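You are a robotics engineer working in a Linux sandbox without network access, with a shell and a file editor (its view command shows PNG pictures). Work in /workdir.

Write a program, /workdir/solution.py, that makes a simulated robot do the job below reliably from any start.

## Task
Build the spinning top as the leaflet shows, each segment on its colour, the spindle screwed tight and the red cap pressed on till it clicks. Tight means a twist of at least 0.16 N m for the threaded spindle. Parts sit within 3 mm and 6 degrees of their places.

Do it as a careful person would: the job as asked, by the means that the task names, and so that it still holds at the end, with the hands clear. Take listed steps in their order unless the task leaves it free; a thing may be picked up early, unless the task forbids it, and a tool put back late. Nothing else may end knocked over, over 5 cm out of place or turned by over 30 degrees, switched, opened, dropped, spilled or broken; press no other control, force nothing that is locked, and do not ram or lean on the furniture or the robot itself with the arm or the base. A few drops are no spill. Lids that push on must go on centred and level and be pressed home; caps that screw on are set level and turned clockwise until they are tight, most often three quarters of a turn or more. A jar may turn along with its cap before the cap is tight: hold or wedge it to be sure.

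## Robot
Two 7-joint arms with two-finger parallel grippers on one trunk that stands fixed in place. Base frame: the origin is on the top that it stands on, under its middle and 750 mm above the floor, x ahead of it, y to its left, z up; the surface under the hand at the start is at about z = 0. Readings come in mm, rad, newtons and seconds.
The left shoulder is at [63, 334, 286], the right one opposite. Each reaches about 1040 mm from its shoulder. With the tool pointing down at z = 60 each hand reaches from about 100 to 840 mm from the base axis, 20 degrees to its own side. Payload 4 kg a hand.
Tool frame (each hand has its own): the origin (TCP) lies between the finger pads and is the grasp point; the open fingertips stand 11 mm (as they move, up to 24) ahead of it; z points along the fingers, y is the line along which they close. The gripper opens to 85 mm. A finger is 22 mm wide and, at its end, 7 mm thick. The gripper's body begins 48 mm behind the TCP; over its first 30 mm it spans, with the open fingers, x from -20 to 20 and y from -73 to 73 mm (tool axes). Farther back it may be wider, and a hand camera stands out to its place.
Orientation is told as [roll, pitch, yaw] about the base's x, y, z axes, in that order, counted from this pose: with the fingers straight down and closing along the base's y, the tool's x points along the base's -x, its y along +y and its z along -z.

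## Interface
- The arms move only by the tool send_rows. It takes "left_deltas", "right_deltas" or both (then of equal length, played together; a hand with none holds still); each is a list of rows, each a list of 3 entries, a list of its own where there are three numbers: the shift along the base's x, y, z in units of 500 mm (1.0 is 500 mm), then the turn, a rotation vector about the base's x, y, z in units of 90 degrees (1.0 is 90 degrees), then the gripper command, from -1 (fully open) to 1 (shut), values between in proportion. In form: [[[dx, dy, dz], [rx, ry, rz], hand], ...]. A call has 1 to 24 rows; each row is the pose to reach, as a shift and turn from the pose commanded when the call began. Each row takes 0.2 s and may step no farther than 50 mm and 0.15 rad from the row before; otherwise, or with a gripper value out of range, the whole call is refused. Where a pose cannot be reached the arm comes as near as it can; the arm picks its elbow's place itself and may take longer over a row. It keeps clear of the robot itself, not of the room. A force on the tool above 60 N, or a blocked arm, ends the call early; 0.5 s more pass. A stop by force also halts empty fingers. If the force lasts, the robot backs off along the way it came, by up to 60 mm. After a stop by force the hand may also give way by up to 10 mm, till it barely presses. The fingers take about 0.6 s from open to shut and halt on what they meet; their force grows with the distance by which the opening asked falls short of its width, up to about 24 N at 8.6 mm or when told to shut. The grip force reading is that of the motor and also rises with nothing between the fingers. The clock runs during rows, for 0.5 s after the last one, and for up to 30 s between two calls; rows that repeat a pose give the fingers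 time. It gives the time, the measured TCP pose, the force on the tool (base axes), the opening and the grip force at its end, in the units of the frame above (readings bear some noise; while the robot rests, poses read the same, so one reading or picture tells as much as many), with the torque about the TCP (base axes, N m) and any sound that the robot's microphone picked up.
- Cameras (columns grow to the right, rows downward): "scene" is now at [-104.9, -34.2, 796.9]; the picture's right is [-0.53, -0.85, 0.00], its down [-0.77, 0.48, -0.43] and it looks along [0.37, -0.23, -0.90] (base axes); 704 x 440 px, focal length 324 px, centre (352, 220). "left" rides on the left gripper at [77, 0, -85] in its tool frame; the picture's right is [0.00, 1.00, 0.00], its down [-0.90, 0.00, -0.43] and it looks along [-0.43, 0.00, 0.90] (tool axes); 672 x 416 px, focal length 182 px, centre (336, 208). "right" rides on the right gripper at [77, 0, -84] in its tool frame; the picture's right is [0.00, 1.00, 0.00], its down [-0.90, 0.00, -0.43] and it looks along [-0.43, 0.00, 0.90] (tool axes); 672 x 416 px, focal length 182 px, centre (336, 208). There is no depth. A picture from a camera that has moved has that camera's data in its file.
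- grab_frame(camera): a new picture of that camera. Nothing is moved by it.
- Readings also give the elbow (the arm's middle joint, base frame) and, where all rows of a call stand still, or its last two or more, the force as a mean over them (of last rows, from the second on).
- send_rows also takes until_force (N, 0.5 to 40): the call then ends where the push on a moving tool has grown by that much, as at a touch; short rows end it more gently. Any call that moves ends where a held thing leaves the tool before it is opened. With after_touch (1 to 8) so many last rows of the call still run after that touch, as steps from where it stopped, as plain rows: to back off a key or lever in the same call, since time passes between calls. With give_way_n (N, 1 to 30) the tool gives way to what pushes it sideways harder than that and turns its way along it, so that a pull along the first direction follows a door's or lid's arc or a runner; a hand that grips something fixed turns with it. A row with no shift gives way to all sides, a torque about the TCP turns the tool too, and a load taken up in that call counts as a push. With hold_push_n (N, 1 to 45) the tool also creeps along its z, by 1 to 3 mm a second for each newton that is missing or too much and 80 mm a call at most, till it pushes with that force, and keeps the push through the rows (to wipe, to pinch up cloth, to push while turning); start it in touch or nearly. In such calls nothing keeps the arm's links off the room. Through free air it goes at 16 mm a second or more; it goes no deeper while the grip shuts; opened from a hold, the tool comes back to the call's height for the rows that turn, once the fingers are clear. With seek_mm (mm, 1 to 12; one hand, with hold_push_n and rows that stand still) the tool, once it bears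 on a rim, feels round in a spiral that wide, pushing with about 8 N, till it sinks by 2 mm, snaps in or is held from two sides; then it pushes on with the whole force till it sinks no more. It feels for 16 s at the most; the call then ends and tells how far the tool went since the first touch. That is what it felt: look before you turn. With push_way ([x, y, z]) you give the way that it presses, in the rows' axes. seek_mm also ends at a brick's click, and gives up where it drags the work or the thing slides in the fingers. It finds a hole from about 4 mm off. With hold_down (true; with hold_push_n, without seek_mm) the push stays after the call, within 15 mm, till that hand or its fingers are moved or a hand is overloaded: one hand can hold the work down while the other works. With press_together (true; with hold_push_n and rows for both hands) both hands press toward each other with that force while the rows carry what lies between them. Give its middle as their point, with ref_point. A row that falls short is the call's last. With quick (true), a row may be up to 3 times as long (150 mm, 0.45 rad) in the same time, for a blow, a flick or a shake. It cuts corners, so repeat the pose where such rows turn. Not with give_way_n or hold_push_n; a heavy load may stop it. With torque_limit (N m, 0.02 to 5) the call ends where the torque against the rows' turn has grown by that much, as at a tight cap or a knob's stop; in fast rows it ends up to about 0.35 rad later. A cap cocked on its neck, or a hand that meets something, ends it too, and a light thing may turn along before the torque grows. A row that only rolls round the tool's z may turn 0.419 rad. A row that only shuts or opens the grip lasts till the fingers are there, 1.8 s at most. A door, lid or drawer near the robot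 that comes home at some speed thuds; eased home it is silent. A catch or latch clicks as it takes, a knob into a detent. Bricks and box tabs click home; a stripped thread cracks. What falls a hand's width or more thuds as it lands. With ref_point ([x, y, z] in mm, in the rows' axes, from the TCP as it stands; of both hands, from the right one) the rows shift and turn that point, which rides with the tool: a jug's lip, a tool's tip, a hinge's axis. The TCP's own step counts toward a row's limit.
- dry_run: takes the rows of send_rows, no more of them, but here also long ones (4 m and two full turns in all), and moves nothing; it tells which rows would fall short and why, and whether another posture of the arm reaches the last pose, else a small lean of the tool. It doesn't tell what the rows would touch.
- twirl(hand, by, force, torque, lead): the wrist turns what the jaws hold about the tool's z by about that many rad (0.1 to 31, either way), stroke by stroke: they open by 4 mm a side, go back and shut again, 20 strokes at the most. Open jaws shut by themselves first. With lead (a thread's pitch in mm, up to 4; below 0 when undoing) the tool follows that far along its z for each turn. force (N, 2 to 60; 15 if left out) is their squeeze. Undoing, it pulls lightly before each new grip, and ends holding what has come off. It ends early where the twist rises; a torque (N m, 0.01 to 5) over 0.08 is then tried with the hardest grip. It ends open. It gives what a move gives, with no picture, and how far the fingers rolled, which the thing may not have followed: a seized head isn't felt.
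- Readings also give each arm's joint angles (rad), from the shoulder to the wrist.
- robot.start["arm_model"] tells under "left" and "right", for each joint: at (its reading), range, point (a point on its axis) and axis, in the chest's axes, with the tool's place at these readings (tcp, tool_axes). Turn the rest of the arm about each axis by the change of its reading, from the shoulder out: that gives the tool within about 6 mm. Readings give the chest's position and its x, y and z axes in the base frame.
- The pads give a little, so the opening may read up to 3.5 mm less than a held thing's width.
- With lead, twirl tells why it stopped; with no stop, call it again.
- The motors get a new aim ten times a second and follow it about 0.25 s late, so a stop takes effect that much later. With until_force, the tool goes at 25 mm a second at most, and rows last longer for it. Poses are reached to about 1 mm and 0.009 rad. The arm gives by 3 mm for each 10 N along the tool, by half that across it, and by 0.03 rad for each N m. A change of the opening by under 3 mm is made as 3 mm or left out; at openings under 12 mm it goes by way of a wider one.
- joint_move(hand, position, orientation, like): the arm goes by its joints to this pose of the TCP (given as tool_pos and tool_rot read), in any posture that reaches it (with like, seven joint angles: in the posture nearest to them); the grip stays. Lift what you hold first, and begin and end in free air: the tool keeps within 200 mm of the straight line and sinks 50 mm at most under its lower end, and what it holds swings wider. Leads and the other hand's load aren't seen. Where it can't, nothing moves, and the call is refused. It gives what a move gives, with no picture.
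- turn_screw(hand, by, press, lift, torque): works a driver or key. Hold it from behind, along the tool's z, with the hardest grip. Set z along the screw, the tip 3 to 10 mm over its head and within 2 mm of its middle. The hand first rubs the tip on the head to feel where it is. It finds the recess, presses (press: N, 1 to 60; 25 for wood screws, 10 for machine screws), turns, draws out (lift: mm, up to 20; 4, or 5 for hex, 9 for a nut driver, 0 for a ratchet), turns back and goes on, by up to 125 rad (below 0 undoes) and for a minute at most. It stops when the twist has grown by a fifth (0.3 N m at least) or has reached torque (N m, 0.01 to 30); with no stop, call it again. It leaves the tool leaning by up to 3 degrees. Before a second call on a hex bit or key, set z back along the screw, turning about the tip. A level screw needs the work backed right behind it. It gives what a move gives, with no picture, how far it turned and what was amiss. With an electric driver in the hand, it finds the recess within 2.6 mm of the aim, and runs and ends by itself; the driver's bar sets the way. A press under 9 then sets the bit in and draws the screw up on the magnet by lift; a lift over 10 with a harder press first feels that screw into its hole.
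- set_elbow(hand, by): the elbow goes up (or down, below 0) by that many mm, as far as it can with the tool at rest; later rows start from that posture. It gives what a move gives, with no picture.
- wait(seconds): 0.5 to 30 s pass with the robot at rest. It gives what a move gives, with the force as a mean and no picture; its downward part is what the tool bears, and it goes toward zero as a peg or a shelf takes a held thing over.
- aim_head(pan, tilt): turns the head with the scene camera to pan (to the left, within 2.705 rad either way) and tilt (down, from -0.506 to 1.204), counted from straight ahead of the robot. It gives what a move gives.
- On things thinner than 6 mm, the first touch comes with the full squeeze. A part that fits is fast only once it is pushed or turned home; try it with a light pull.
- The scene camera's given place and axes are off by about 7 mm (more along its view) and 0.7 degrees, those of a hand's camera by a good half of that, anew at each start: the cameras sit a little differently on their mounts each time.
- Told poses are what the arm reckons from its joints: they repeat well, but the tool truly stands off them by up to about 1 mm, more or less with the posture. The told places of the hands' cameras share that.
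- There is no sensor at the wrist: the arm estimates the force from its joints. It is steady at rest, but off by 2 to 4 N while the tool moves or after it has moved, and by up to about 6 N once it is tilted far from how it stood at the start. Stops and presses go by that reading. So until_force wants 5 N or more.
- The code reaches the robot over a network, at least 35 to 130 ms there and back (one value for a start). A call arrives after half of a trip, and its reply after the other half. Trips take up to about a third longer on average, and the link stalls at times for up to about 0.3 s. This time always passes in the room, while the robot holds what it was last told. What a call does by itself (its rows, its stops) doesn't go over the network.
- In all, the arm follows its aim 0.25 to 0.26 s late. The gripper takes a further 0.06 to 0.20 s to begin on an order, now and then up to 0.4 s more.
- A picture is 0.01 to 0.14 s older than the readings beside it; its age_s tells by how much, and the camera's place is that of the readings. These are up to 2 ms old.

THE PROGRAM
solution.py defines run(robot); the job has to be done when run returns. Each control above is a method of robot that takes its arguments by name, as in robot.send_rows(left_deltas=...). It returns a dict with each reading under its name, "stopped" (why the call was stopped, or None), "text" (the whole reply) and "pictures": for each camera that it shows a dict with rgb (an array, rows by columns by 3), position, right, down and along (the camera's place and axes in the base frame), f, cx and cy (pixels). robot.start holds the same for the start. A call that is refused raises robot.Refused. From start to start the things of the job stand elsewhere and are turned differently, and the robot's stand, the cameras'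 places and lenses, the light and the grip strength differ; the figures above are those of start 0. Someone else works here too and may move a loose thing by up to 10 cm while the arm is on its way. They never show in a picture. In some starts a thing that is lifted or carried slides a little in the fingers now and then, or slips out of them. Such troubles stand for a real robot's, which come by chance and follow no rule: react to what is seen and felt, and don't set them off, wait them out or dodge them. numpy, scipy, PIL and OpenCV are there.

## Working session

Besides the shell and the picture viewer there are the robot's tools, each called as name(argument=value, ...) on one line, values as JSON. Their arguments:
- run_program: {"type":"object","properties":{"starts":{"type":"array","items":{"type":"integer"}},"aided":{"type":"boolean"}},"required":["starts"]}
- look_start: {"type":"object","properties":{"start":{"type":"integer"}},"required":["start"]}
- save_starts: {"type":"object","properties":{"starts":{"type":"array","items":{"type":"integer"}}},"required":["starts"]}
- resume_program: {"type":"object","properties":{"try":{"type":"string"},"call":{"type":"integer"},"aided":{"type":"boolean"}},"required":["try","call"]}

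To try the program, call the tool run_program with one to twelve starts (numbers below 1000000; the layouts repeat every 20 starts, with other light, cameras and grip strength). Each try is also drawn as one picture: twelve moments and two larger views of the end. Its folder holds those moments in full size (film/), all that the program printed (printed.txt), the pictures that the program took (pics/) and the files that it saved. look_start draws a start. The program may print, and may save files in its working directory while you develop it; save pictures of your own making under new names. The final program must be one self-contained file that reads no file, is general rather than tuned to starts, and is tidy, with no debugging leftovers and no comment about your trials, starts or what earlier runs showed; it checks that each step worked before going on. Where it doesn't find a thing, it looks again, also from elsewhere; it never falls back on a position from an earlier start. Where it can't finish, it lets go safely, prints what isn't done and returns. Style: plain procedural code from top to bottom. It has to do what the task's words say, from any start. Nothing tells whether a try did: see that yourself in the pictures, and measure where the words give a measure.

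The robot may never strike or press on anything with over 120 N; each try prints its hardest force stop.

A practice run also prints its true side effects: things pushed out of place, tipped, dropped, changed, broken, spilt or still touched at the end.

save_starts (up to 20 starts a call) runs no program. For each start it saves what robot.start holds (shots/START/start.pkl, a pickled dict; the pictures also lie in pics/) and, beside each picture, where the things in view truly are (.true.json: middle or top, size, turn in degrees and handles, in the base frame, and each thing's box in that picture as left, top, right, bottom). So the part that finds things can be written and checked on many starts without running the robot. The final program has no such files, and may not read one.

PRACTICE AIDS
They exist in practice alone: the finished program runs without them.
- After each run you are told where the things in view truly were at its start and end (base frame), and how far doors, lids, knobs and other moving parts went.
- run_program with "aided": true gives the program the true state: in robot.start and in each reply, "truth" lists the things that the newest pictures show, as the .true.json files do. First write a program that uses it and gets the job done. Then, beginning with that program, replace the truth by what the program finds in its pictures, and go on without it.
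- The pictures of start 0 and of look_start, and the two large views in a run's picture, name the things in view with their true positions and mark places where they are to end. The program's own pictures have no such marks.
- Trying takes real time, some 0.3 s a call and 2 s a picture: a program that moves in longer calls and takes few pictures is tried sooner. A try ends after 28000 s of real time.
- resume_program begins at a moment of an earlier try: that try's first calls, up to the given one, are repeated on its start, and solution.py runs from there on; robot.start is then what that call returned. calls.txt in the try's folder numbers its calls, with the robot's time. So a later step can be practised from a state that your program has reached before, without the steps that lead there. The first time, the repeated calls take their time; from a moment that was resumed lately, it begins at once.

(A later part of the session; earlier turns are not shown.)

View /workdir/tmp/sc0.png

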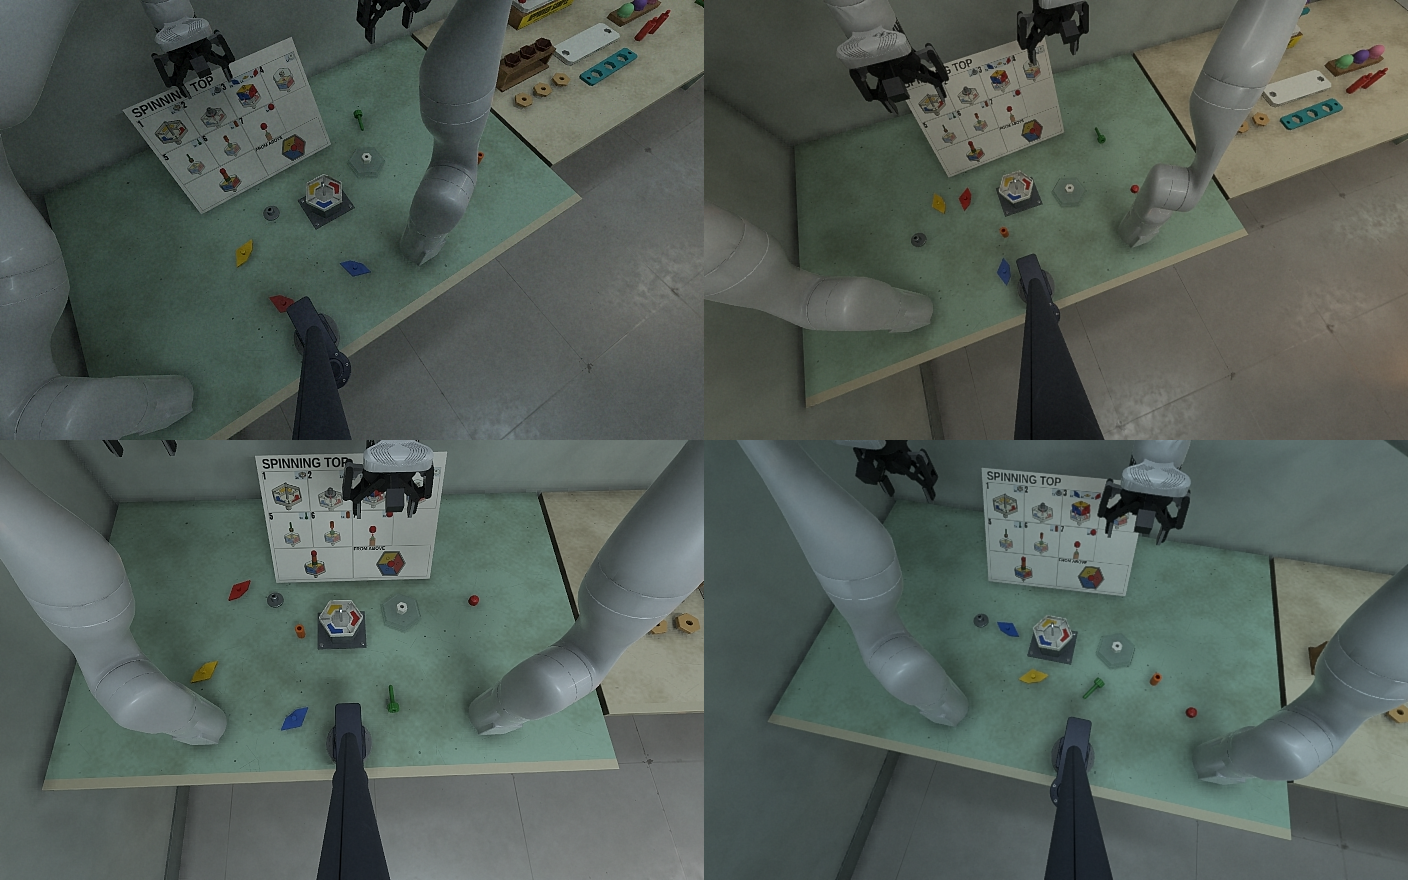

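View /workdir/tmp/sc8.png

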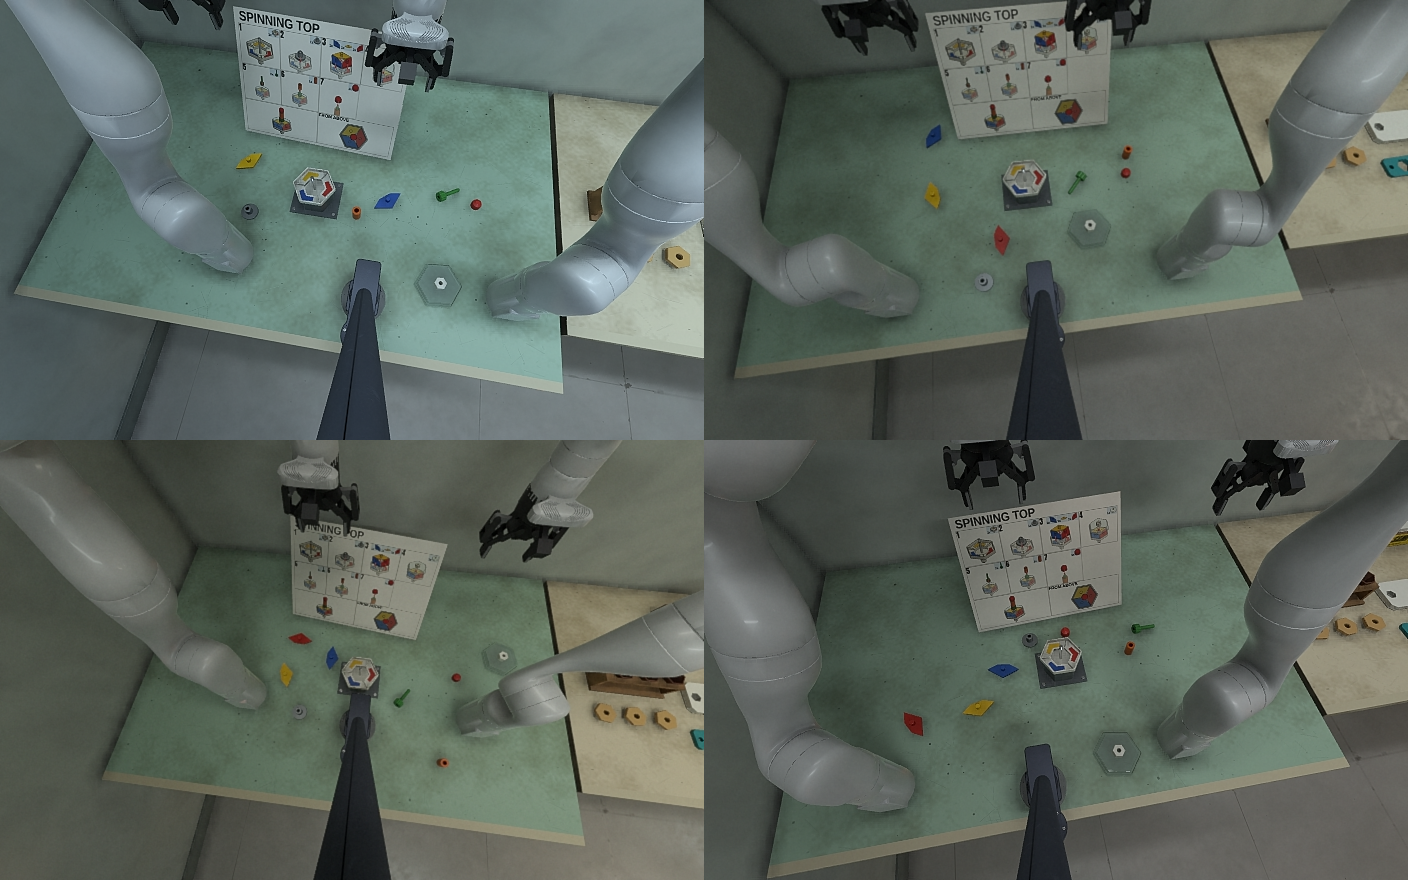

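look_start(start=2)

```text
clock: 0.0
left_tool_pos: [471.5, 339.7, 378.2]
left_tool_rot: [0.0, -0.002, 0.0]
left_force: [0.0, 0.0, 0.0]
left_wrist_torque: [0.0, 0.0, 0.0]
left_grip_width: 85.1
left_gripper_force: 0.1
left_joint angles: [0.77, 0.36, 1.185, 1.389, -0.332, 1.609, -2.763]
left_elbow: [177.0, 229.9, 678.1]
right_tool_pos: [368.1, -76.0, 328.1]
right_tool_rot: [0.0, -0.002, -0.002]
right_force: [0.0, 0.0, 0.0]
right_wrist_torque: [0.0, 0.0, 0.0]
right_grip_width: 85.1
right_gripper_force: 0.1
right_joint angles: [0.468, 0.232, -0.281, 1.536, 0.066, 1.382, 2.386]
right_elbow: [147.1, -292.0, 696.1]
chest position: [0.0, 0.1, 285.8]
chest axes: [[1.0, 0.0, 0.0], [0.0, 1.0, 0.0], [0.0, 0.0, 1.0]]
head pan, tilt: [-0.019, 1.196]
pictures: runs/002_start2/pics/000_scene.png, runs/002_start2/pics/000_right.png, runs/002_start2/pics/000_left.png
```

View /workdir/runs/002_start2/pics/000_right.png

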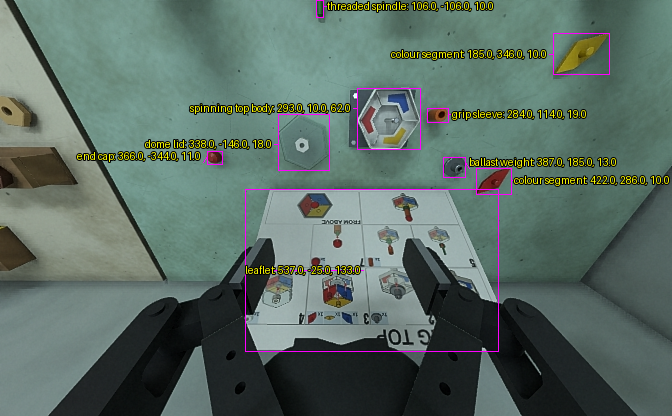

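View /workdir/runs/002_start2/pics/000_scene.png

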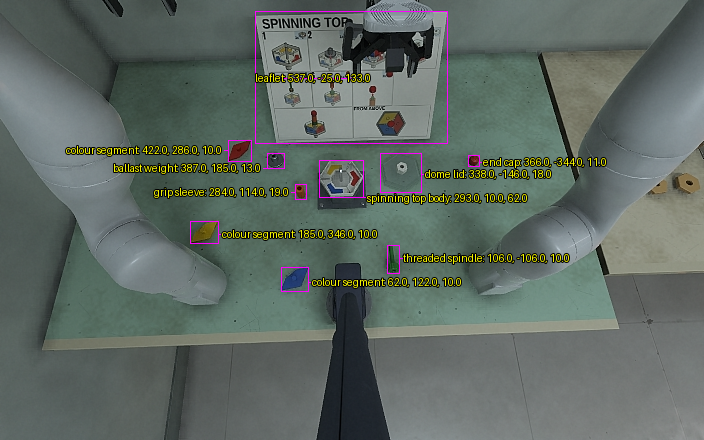

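```bash
cd /workdir && mkdir -p dev && cat > dev/base.py <<'EOF'
import numpy as np, pickle
from scipy.spatial.transform import Rotation as Rot
R0=np.diag([-1.,1.,-1.])
S={}
def rmat(rpy): return Rot.from_euler('xyz',rpy).as_matrix()@R0
def rpy(R): return Rot.from_matrix(R@R0.T).as_euler('xyz')
def pose(h): return np.array(S['r'][h+'_tool_pos'],float), rmat(S['r'][h+'_tool_rot'])
def init(robot):
    S['robot']=robot; S['r']=robot.start; S['g']={'left':-1.,'right':-1.}; S['pics']=[]
def show(h,tag=''):
    r=S['r']; print(tag,h,'t',r['clock'],r[h+'_tool_pos'],r[h+'_tool_rot'],'F',r[h+'_force'],'T',r[h+'_wrist_torque'],'w',r[h+'_grip_width'],r[h+'_gripper_force'],'q',r[h+'_joint angles'],'stop',r['stopped'])
def go(h,p=None,R=None,g=None,step=45,**kw):
    p0,Ra=pose(h)
    p=p0 if p is None else np.array(p,float); R=Ra if R is None else R
    if g is not None: S['g'][h]=g
    rv=Rot.from_matrix(R@Ra.T).as_rotvec(); d=p-p0
    n=max(1,int(np.ceil(max(np.linalg.norm(d)/step,np.linalg.norm(rv)/0.14))))
    k=0
    while k<n:
        m=min(24,n-k)
        rows=[[list(d*(i+1)/n/500),list(rv*(i+1)/n/(np.pi/2)),S['g'][h]] for i in range(m)]
        S['r']=S['robot'].send_rows(**{h+'_deltas':rows},**kw); k+=m
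        if S['r']['stopped']: break
    return S['r']
def snap(c,name):
    r=S['robot'].grab_frame(camera=c); pic=r['pictures'][c]
    pic=dict(pic); pic['name']=name; pic['truth']=r.get('truth'); pic['read']={k:v for k,v in S['r'].items() if k not in('pictures','text','truth')}
    pickle.dump(pic,open(f'{name}.pkl','wb')); return pic
def cam_at(h,target,dist,yaw,tilt):
    """tool pose that has the camera look at target from dist; tilt = angle of view from straight down"""
    R=rmat([0,-(tilt-np.radians(25.5)),yaw])
    along=R@np.array([-0.4309,0,0.9024])
    c=np.array(target,float)-dist*along
    return c-R@np.array([77,0,-85.]),R
EOF
cat > dev/ex1.py <<'EOF'
def run(robot):
    init(robot)
    h='right'
    r=go(h,[300,-76,330]); print(r['text']); print(r.keys(), list(r['pictures'].keys()))
    L=np.array([537,-25,133.]); up=np.array([193,0,265.])/328; 
    for i,(u,v,d) in enumerate([(0,0,260),(110,60,175),(0,60,175),(-110,60,175),(110,-30,175),(0,-30,175),(-100,-30,175),(-90,-100,175),(90,-100,175)]):
        p,R=cam_at(h,L+up*(v+25)+np.array([0,u,0]),d,0,np.radians(50))
        go(h,p,R); show(h); snap(h,f'leaf{i}')
    B=np.array([293,10,100.])
    go(h,[293,10,250],rmat([0,0,0])); snap(h,'body0')
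    go(h,[293,10,170],rmat([0,0,0])); snap(h,'body1')
    p,R=cam_at(h,B,165,0,np.radians(5)); go(h,p,R); show(h); snap(h,'body2')
    go(h,[293,10,250],rmat([0,0,0]))
    go(h,[293,-60,200],rmat([0,0,1.0]))
    p,R=cam_at(h,B-[0,0,20],210,1.4,np.radians(55)); go(h,p,R); show(h); snap(h,'body3')
    go(h,[293,-100,220],rmat([0,0,0]))
    go(h,[338,-146,90],rmat([0,0,0])); snap(h,'lid0')
    go(h,[366,-344,90]); go(h,[366,-344,45]); snap(h,'cap0')
    go(h,[366,-344,200]); go(h,[200,-120,200]);
    go(h,[160,-106,150],rmat([0,0,1.2]));go(h,[120,-106,60],rmat([0,0,1.2])); show(h); snap(h,'spindle0')
    go(h,[200,-120,200]);go(h,[350,-320,300],rmat([0,0,0]))
    h='left'
    go(h,[387,185,200]); go(h,[387,185,55]); snap(h,'ballast0'); go(h,[387,185,120])
    go(h,[422,286,120]); go(h,[422,286,50]); snap(h,'seg0'); go(h,[400,286,150])
    go(h,[284,125,170]); go(h,[284,150,80]); snap(h,'sleeve0'); go(h,[284,150,200])
EOF
cat dev/base.py dev/ex1.py > solution.py
```

```text
(no output)
```

run_program(starts=[2], aided=true)

```text
start 2: the program ran to its end; ended at 59 s after 54 calls; force stops 0; side effects: none; picture: runs/003_start2/film.png
truly, at the start (base frame, mm): ballast weight middle [387.0, 185.0, 13.0], turned -157.0 degrees; colour segment middle [422.0, 286.0, 10.0], turned 49.0 degrees; colour segment middle [185.0, 346.0, 10.0], turned -138.0 degrees; colour segment middle [62.0, 122.0, 10.0], turned -140.0 degrees; dome lid middle [338.0, -146.0, 18.0], turned -53.0 degrees; grip sleeve middle [284.0, 114.0, 19.0], turned 17.0 degrees; threaded spindle middle [106.0, -106.0, 10.0], turned 26.0 degrees; end cap middle [366.0, -344.0, 11.0], turned 107.0 degrees; spinning top body middle [293.0, 10.0, 62.0], turned -90.0 degrees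; leaflet middle [537.0, -25.0, 133.0], turned -90.0 degrees
truly, at the end (base frame, mm): ballast weight middle [387.0, 185.0, 13.0], turned -157.0 degrees; colour segment middle [422.0, 286.0, 10.0], turned 49.0 degrees; colour segment middle [185.0, 346.0, 10.0], turned -138.0 degrees; colour segment middle [62.0, 122.0, 10.0], turned -140.0 degrees; dome lid middle [338.0, -146.0, 18.0], turned -53.0 degrees; grip sleeve middle [284.0, 114.0, 19.0], turned 17.0 degrees; threaded spindle middle [106.0, -106.0, 10.0], turned 26.0 degrees; end cap middle [366.0, -344.0, 11.0], turned 107.0 degrees; spinning top body middle [293.0, 10.0, 62.0], turned -90.0 degrees; leaflet middle [537.0, -25.0, 133.0], turned -90.0 degrees
 'left_tool_pos', 'left_tool_rot', 'left_force', 'left_wrist_torque', 'left_grip_width', 'left_gripper_force', 'left_joint angles', 'left_elbow', 'right_tool_pos', 'right_tool_rot', 'right_force', 'right_wrist_torque', 'right_grip_width', 'right_gripper_force', 'right_joint angles', 'right_elbow', "right joints allow a turn about the tool's z of", 'chest position', 'chest axes', 'head pan, tilt', 'truth', 'pictures']) []
 right t 2.5 [457.5, -24.4, 274.3] [-0.002, -0.419, 0.005] F [-1.0, -1.6, 1.0] T [0.29, 0.07, 0.01] w 85.1 0.0 q [0.637, 0.312, -0.271, 1.696, 0.51, 0.929, 1.995] stop None
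 right t 4.1 [558.0, 84.9, 268.4] [-0.003, -0.426, -0.003] F [-0.4, -1.4, -0.3] T [0.29, -0.01, -0.06] w 85.1 0.0 q [0.726, 0.654, -0.225, 1.157, 0.524, 1.117, 2.068] stop None
 right t 5.4 [558.1, -25.0, 269.9] [0.009, -0.433, 0.0] F [-0.1, -0.3, 0.0] T [0.13, 0.16, -0.15] w 85.1 0.2 q [0.518, 0.468, -0.257, 1.482, 0.499, 0.923, 2.166] stop None
 right t 6.9 [558.7, -135.2, 267.9] [-0.004, -0.433, -0.004] F [0.6, -1.2, 1.0] T [0.32, 0.32, 0.05] w 85.1 0.1 q [0.281, 0.342, -0.278, 1.684, 0.44, 0.794, 2.353] stop None
 right t 9.5 [505.2, 84.5, 197.0] [0.0, -0.426, -0.002] F [-1.0, -1.5, -0.5] T [0.39, 0.01, -0.07] w 85.1 0.0 q [0.791, 0.635, -0.208, 1.435, 0.602, 0.909, 1.861] stop None
 right t 11.6 [506.1, -23.9, 194.8] [0.002, -0.426, 0.007] F [-1.0, -0.6, 1.3] T [0.2, 0.02, -0.1] w 85.1 0.0 q [0.607, 0.476, -0.22, 1.735, 0.62, 0.723, 1.934] stop None
 right t 13.1 [504.1, -125.1, 197.0] [0.002, -0.424, 0.0] F [0.0, -0.5, 0.1] T [0.1, 0.19, -0.06] w 85.1 0.1 q [0.412, 0.347, -0.204, 1.937, 0.572, 0.578, 2.11] stop None
 right t 14.9 [465.7, -115.6, 139.0] [0.0, -0.43, -0.002] F [0.1, -0.9, 0.8] T [0.18, 0.21, -0.03] w 85.1 0.0 q [0.611, 0.401, -0.058, 2.105, 0.794, 0.4, 1.775] stop None
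 right t 16.8 [463.3, 64.9, 139.2] [-0.007, -0.426, -0.002] F [-0.5, -2.9, 1.1] T [0.53, 0.03, 0.09] w 85.1 0.0 q [0.876, 0.632, -0.133, 1.656, 0.677, 0.731, 1.679] stop None
 right t 21.7 [320.6, 10.2, 157.5] [0.007, 0.356, 0.003] F [2.1, -0.4, -0.4] T [0.11, 0.24, -0.01] w 85.1 0.1 q [0.454, 0.672, -0.473, 1.557, 0.016, 1.201, 2.269] stop None
 right t 27.0 [281.2, -51.9, 164.5] [-0.002, -0.516, 1.396] F [0.1, 0.1, 2.2] T [-0.06, 0.02, -0.01] w 85.1 0.0 q [-0.424, 0.482, -1.311, 2.4, 0.792, 0.232, 3.044] stop None
 right t 42.1 [120.2, -105.5, 59.7] [0.0, 0.002, 1.199] F [1.6, -0.4, 1.8] T [0.08, 0.14, -0.16] w 85.1 0.0 q [0.642, 0.576, -0.894, 2.494, 1.063, 0.506, 1.887] stop None
```

```bash
cd /workdir && ls runs/003_start2 runs/003_start2/pics; head -c 1800 runs/003_start2/printed.txt; head -5 runs/003_start2/calls.txt; python3 -c "
import pickle,numpy as np,cv2
from PIL import Image
def L(n): return pickle.load(open(f'runs/003_start2/{n}.pkl','rb'))
ims=[L(f'leaf{i}')['rgb'][::-1,::-1][150:,130:-130] for i in range(9)]
ims=[cv2.resize(i,None,fx=1.6,fy=1.6,interpolation=cv2.INTER_CUBIC) for i in ims]
Image.fromarray(np.vstack([np.hstack(ims[0:2]),np.hstack(ims[2:4])])).save('tmp/a.png')
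Image.fromarray(np.vstack([np.hstack(ims[4:6]),np.hstack(ims[6:8])])).save('tmp/b.png')
"
```

```text
runs/003_start2:
ballast0.pkl
body0.pkl
body1.pkl
body2.pkl
body3.pkl
calls.txt
cap0.pkl
film
film.png
leaf0.pkl
leaf1.pkl
leaf2.pkl
leaf3.pkl
leaf4.pkl
leaf5.pkl
leaf6.pkl
leaf7.pkl
leaf8.pkl
lid0.pkl
pics
printed.txt
seg0.pkl
sleeve0.pkl
solution.py
spindle0.pkl

runs/003_start2/pics:
000_left.json
000_left.png
000_right.json
000_right.png
000_scene.json
000_scene.png
003_right.json
003_right.png
005_right.json
005_right.png
008_right.json
008_right.png
010_right.json
010_right.png
012_right.json
012_right.png
015_right.json
015_right.png
017_right.json
017_right.png
019_right.json
019_right.png
022_right.json
022_right.png
024_right.json
024_right.png
026_right.json
026_right.png
028_right.json
028_right.png
034_right.json
034_right.png
038_right.json
038_right.png
041_right.json
041_right.png
047_right.json
047_right.png
054_left.json
054_left.png
058_left.json
058_left.png
063_left.json
063_left.png
clock: 1.0
left_tool_pos: [471.5, 339.7, 378.1]
left_tool_rot: [0.0, 0.0, 0.0]
left_force: [0.0, -0.1, 0.0]
left_wrist_torque: [0.0, 0.0, 0.01]
left_grip_width: 85.1
left_gripper_force: 0.0
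left_joint angles: [0.77, 0.36, 1.185, 1.389, -0.332, 1.609, -2.763]
left_elbow: [177.0, 229.9, 678.1]
right_tool_pos: [300.1, -76.3, 329.9]
right_tool_rot: [0.0, -0.005, -0.002]
right_force: [0.5, -0.3, 0.0]
right_wrist_torque: [0.19, 0.08, -0.07]
right_grip_width: 85.1
right_gripper_force: 0.2
right_joint angles: [0.52, 0.112, -0.332, 1.672, 0.042, 1.36, 2.283]
right_elbow: [102.2, -313.1, 704.0]
right joints allow a turn about the tool's z of: [5.411, -0.698]
chest position: [0.0, 0.1, 285.8]
chest axes: [[1.0, 0.0, 0.0], [0.0, 1.0, 0.0], [0.0, 0.0, 1.0]]
head pan, tilt: [-0.019, 1.196]
dict_keys(['stopped', 'text', 'clock', 'left_tool_pos', 'left_tool_rot', 'left_force', 'left_wrist_torque', 'left_grip_width', 'left_gripper_force', 'left_joint angles', 'left_elbow', 'right_tool_pos', 'right_tool_rot', 'right_force', 'right_wrist_torque', 'right_grip_width', 'right_gripper_force', 'right_joint angles', 'right_elbow', "right joints allow a turn about the tool's z of", 'chest position', 'chest axes', 'head pan, tilt', 'truth', 'pictures']) []
 right t 2.5 [457.5, -24.4, 274.3] [-0.002, -0.419, 0.005] F [-1.0, -1.6, 1.0] T [0.29, 0.07, 0.01] w 85.1 0.0 q [0.637, 0.312, -0.271, 1.696, 0.51, 0.929, 1.995] stop None
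 right t 4.1 [558.0, 84.9, 268.4] [-0.003, -0.426, -0.003] F [-0.4, -1.4, -0.3] T [0.29, -0.01, -0.06] w 85.1 0.0 q [0.726, 0.654, -0.225, 1.157, 0.524, 1.117, 2.068] stop None
 right t 5.4 [558.1, -25.0, 269.9] [0.009, -0.433, 0.0] F [-0.1, -0.3, 0.0] T [0.13, 0.16, -0.15] w 85.1 0.2 q [0.518, 0.468, -0.257, 1.482, 0.499, 0.923, 2.166] stop None
 right t 6.9 [558.7, -135.2,1 1.0 s send_rows
2 2.5 s send_rows
3 2.6 s grab_frame
4 4.1 s send_rows
5 4.2 s grab_frame
```

View /workdir/tmp/a.png

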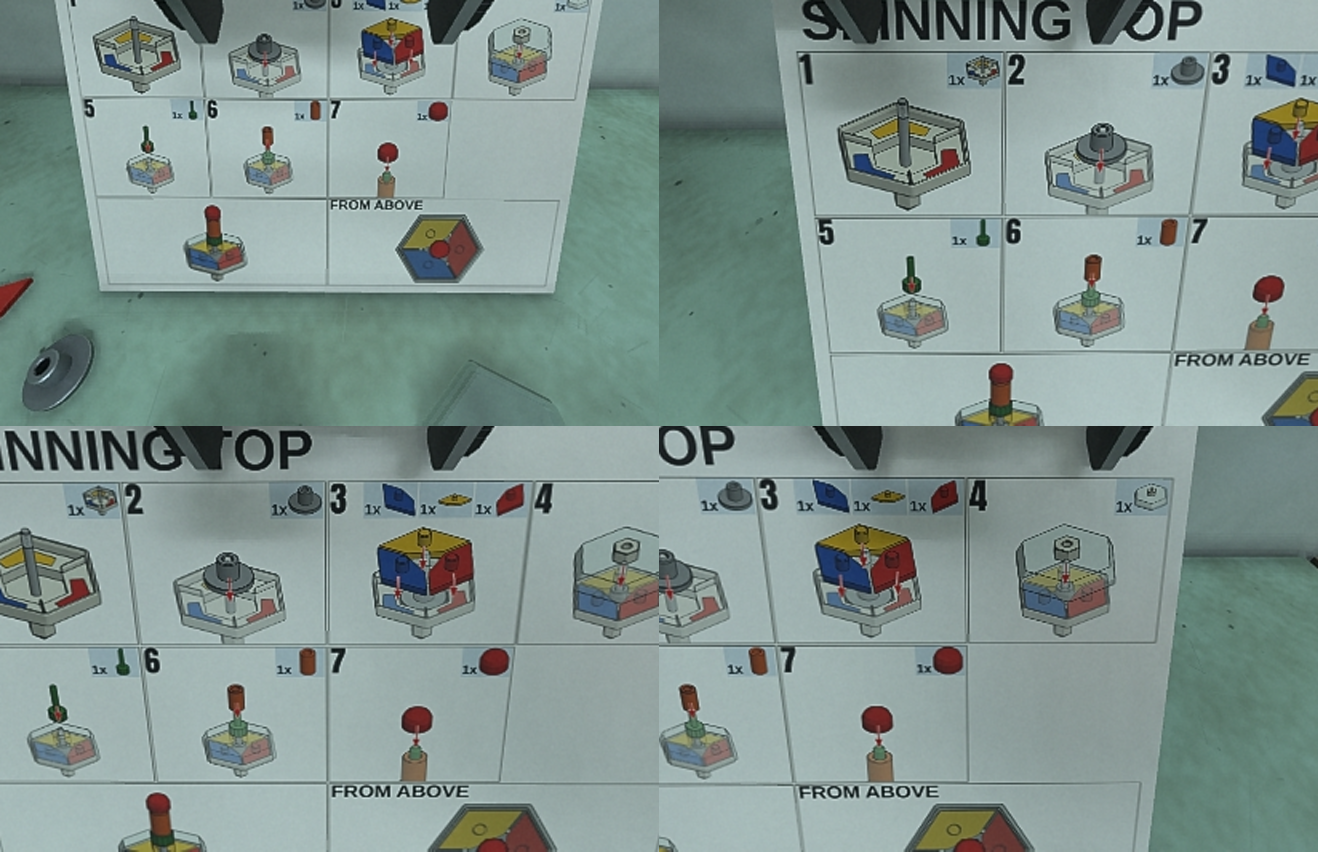

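View /workdir/tmp/b.png

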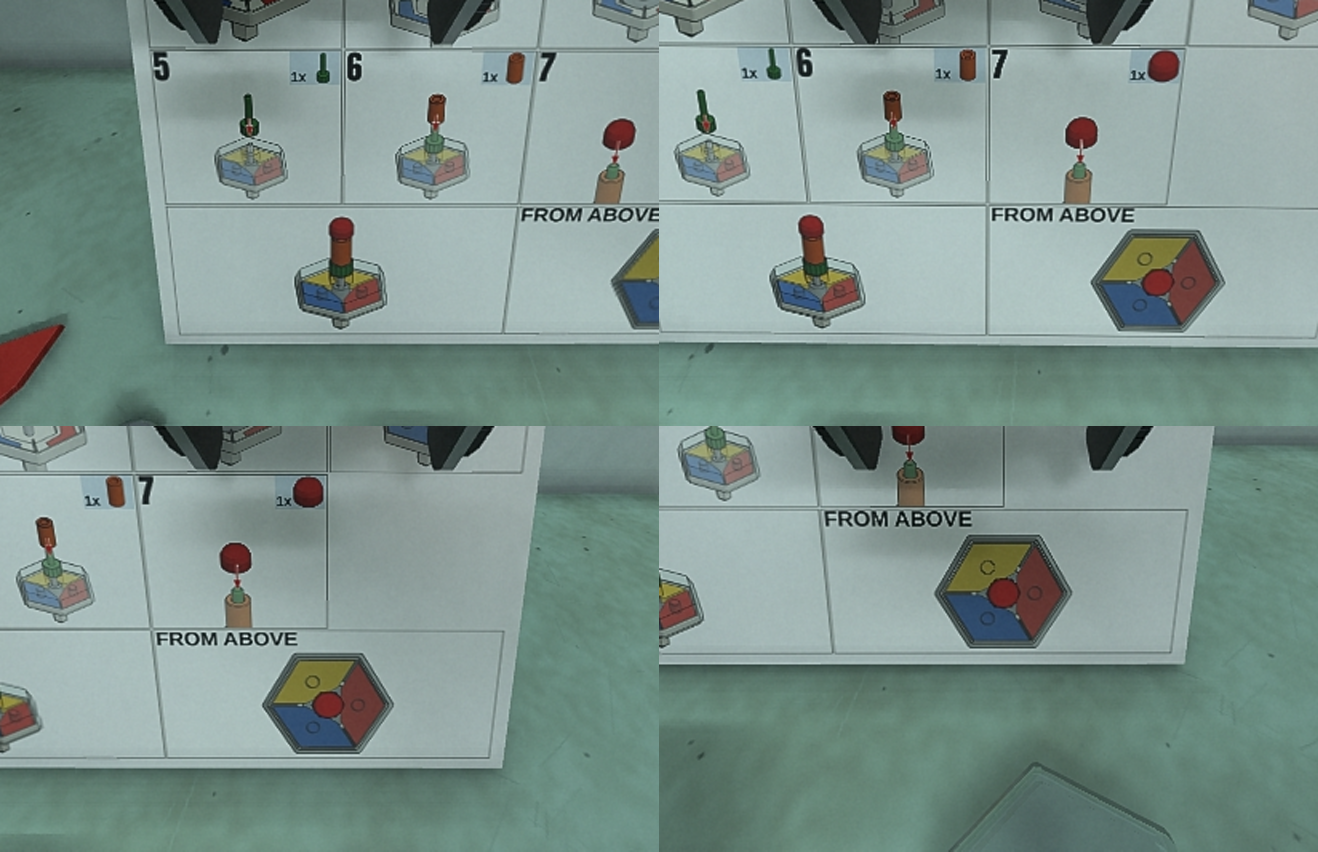

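```bash
cd /workdir && cat > dev/vw.py <<'EOF'
import pickle,numpy as np,cv2
from PIL import Image
def load(p): return pickle.load(open(p,'rb'))
def proj(pic,P):
    d=np.asarray(P,float)-pic['position']; z=d@pic['along']
    return np.stack([pic['cx']+pic['f']*(d@pic['right'])/z,pic['cy']+pic['f']*(d@pic['down'])/z],-1)
def crop(pic,P,half,out=440,gain=1.0):
    u,v=proj(pic,P); s=out/(2*half)
    M=np.array([[-s,0,out/2+s*u],[0,-s,out/2+s*v]])
    im=cv2.warpAffine(pic['rgb'],M,(out,out),flags=cv2.INTER_CUBIC)
    return np.clip(im*gain,0,255).astype(np.uint8)
def sheet(ims,path,cols=3):
    ims=list(ims)
    while len(ims)%cols: ims.append(np.zeros_like(ims[0]))
    Image.fromarray(np.vstack([np.hstack(ims[i:i+cols]) for i in range(0,len(ims),cols)])).save(path)
EOF
python3 -c "
import sys; sys.path.insert(0,'dev')
from vw import *
L=lambda n: load(f'runs/003_start2/{n}.pkl')
B=[293,10,85]
sheet([crop(L('body1'),B,80,640,1.3),crop(L('body2'),B,80,640,1.3),crop(L('body3'),[293,10,55],80,640,1.3),crop(L('lid0'),[338,-146,10],80,640,1.3)],'tmp/a.png',2)
sheet([crop(L('cap0'),[366,-344,10],35,gain=1.3),crop(L('spindle0'),[106,-106,10],55,gain=1.3),crop(L('ballast0'),[387,185,10],40,gain=1.3),crop(L('seg0'),[422,286,10],60,gain=1.3),crop(L('sleeve0'),[284,114,20],35,gain=1.3),crop(L('sleeve0'),[293,10,60],110,gain=1.3)],'tmp/b.png',3)
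"
```

```text
(no output)
```

View /workdir/tmp/a.png

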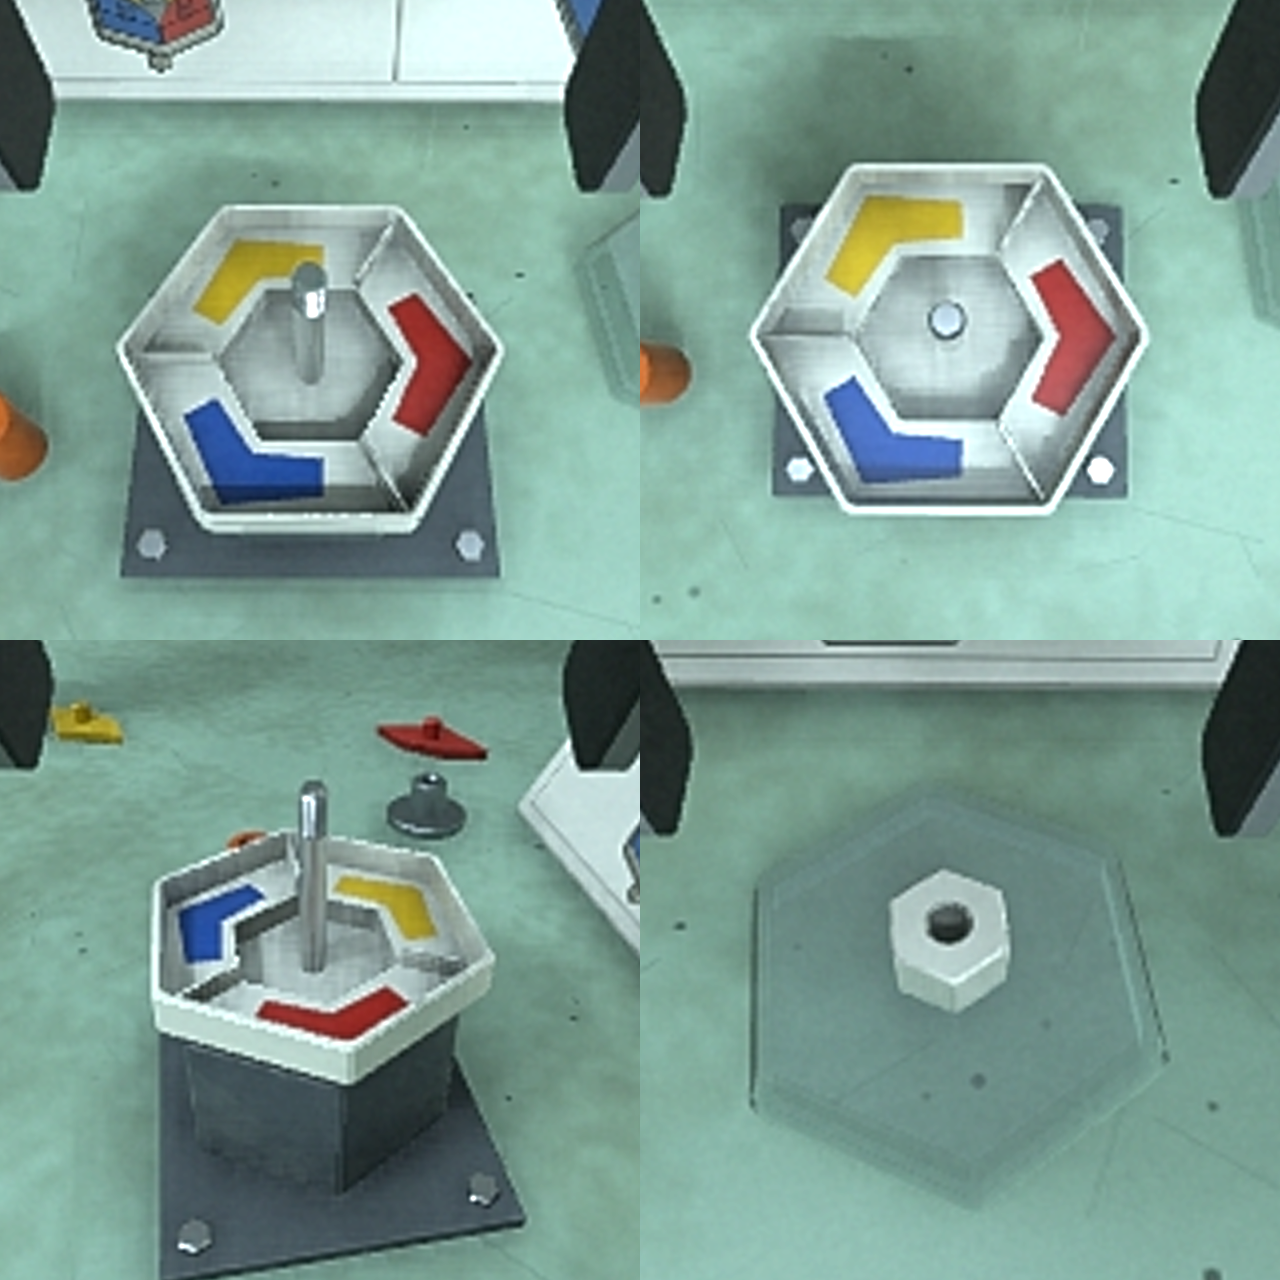

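View /workdir/tmp/b.png

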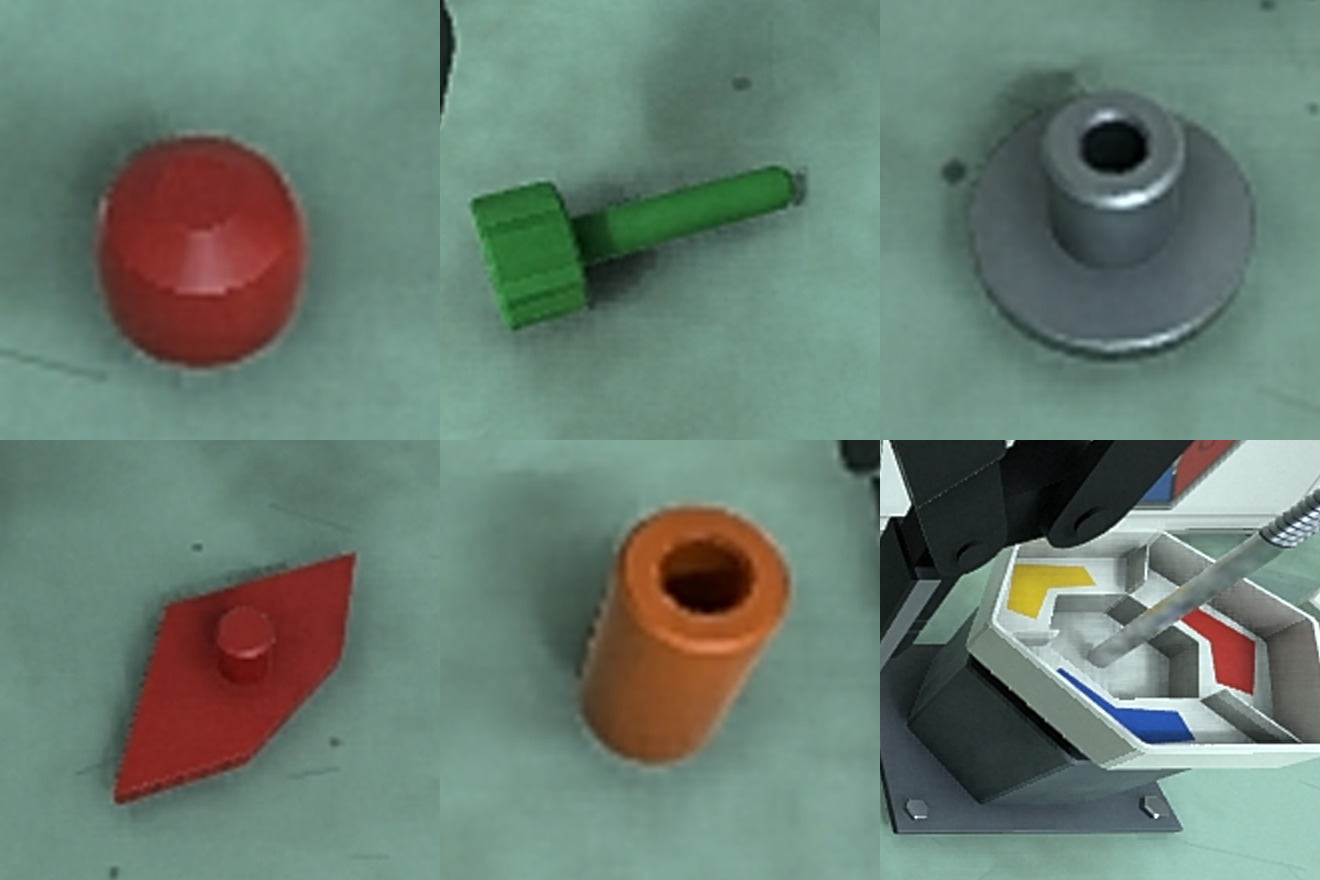

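```bash
cd /workdir
python3 -c "
import sys; sys.path.insert(0,'dev')
from vw import *
from base import *
np.set_printoptions(precision=3,suppress=True,linewidth=200)
ims=[]
for s in range(20):
    d=load(f'shots/{s}/start.pkl')
    for h in ['left','right']:
        p=np.array(d[h+'_tool_pos']);R=rmat(d[h+'_tool_rot']);pic=d['pictures'][h]
        if s<6: print(s,h,R.T@(pic['position']-p),R.T@pic['right'],R.T@pic['along'],pic['f'])
        ims.append(pic['rgb'])
ims=np.array(ims)
m=(ims.max(-1)<55).mean(0)
Image.fromarray(np.vstack([cv2.resize((m*255).astype(np.uint8)[200:],None,fx=2,fy=2)])).save('tmp/a.png')
sheet([cv2.resize(i[220:330,200:470],None,fx=1.6,fy=1.6) for i in ims[:12]],'tmp/b.png',3)
"
```

```text
0 left [ 77.4   0.  -85.3] [-0.001  1.     0.002] [-0.431 -0.002  0.902] 182.2
0 right [ 76.3    -1.268 -84.198] [-0.  1.  0.] [-0.431 -0.     0.902] 182.2
1 left [ 76.6     0.253 -85.5  ] [-0.     1.    -0.002] [-0.43   0.001  0.903] 182.2
1 right [ 77.8  -0.6 -84.2] [ 0.002  1.    -0.002] [-0.431  0.002  0.902] 182.2
2 left [ 76.129  -0.2   -85.452] [-0.002  1.    -0.001] [-0.43  -0.     0.903] 182.2
2 right [ 77.433   1.145 -84.555] [0.001 1.    0.   ] [-0.43  -0.     0.903] 182.2
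3 left [ 76.73    0.3   -85.054] [-0.001  1.    -0.001] [-0.43   0.001  0.903] 182.2
3 right [ 77.099  -0.654 -84.4  ] [ 0.  1. -0.] [-0.431  0.     0.903] 182.2
4 left [ 76.4   0.2 -85.2] [ 0.     1.    -0.001] [-0.429  0.001  0.903] 182.2
4 right [ 77.8   0.2 -84.5] [-0.001  1.    -0.001] [-0.429  0.     0.903] 182.2
5 left [ 77.1  -0.1 -85. ] [-0.  1.  0.] [-0.432 -0.     0.902] 182.2
5 right [ 75.9    -0.069 -84.3  ] [-0.     1.    -0.001] [-0.433  0.001  0.901] 182.2
```

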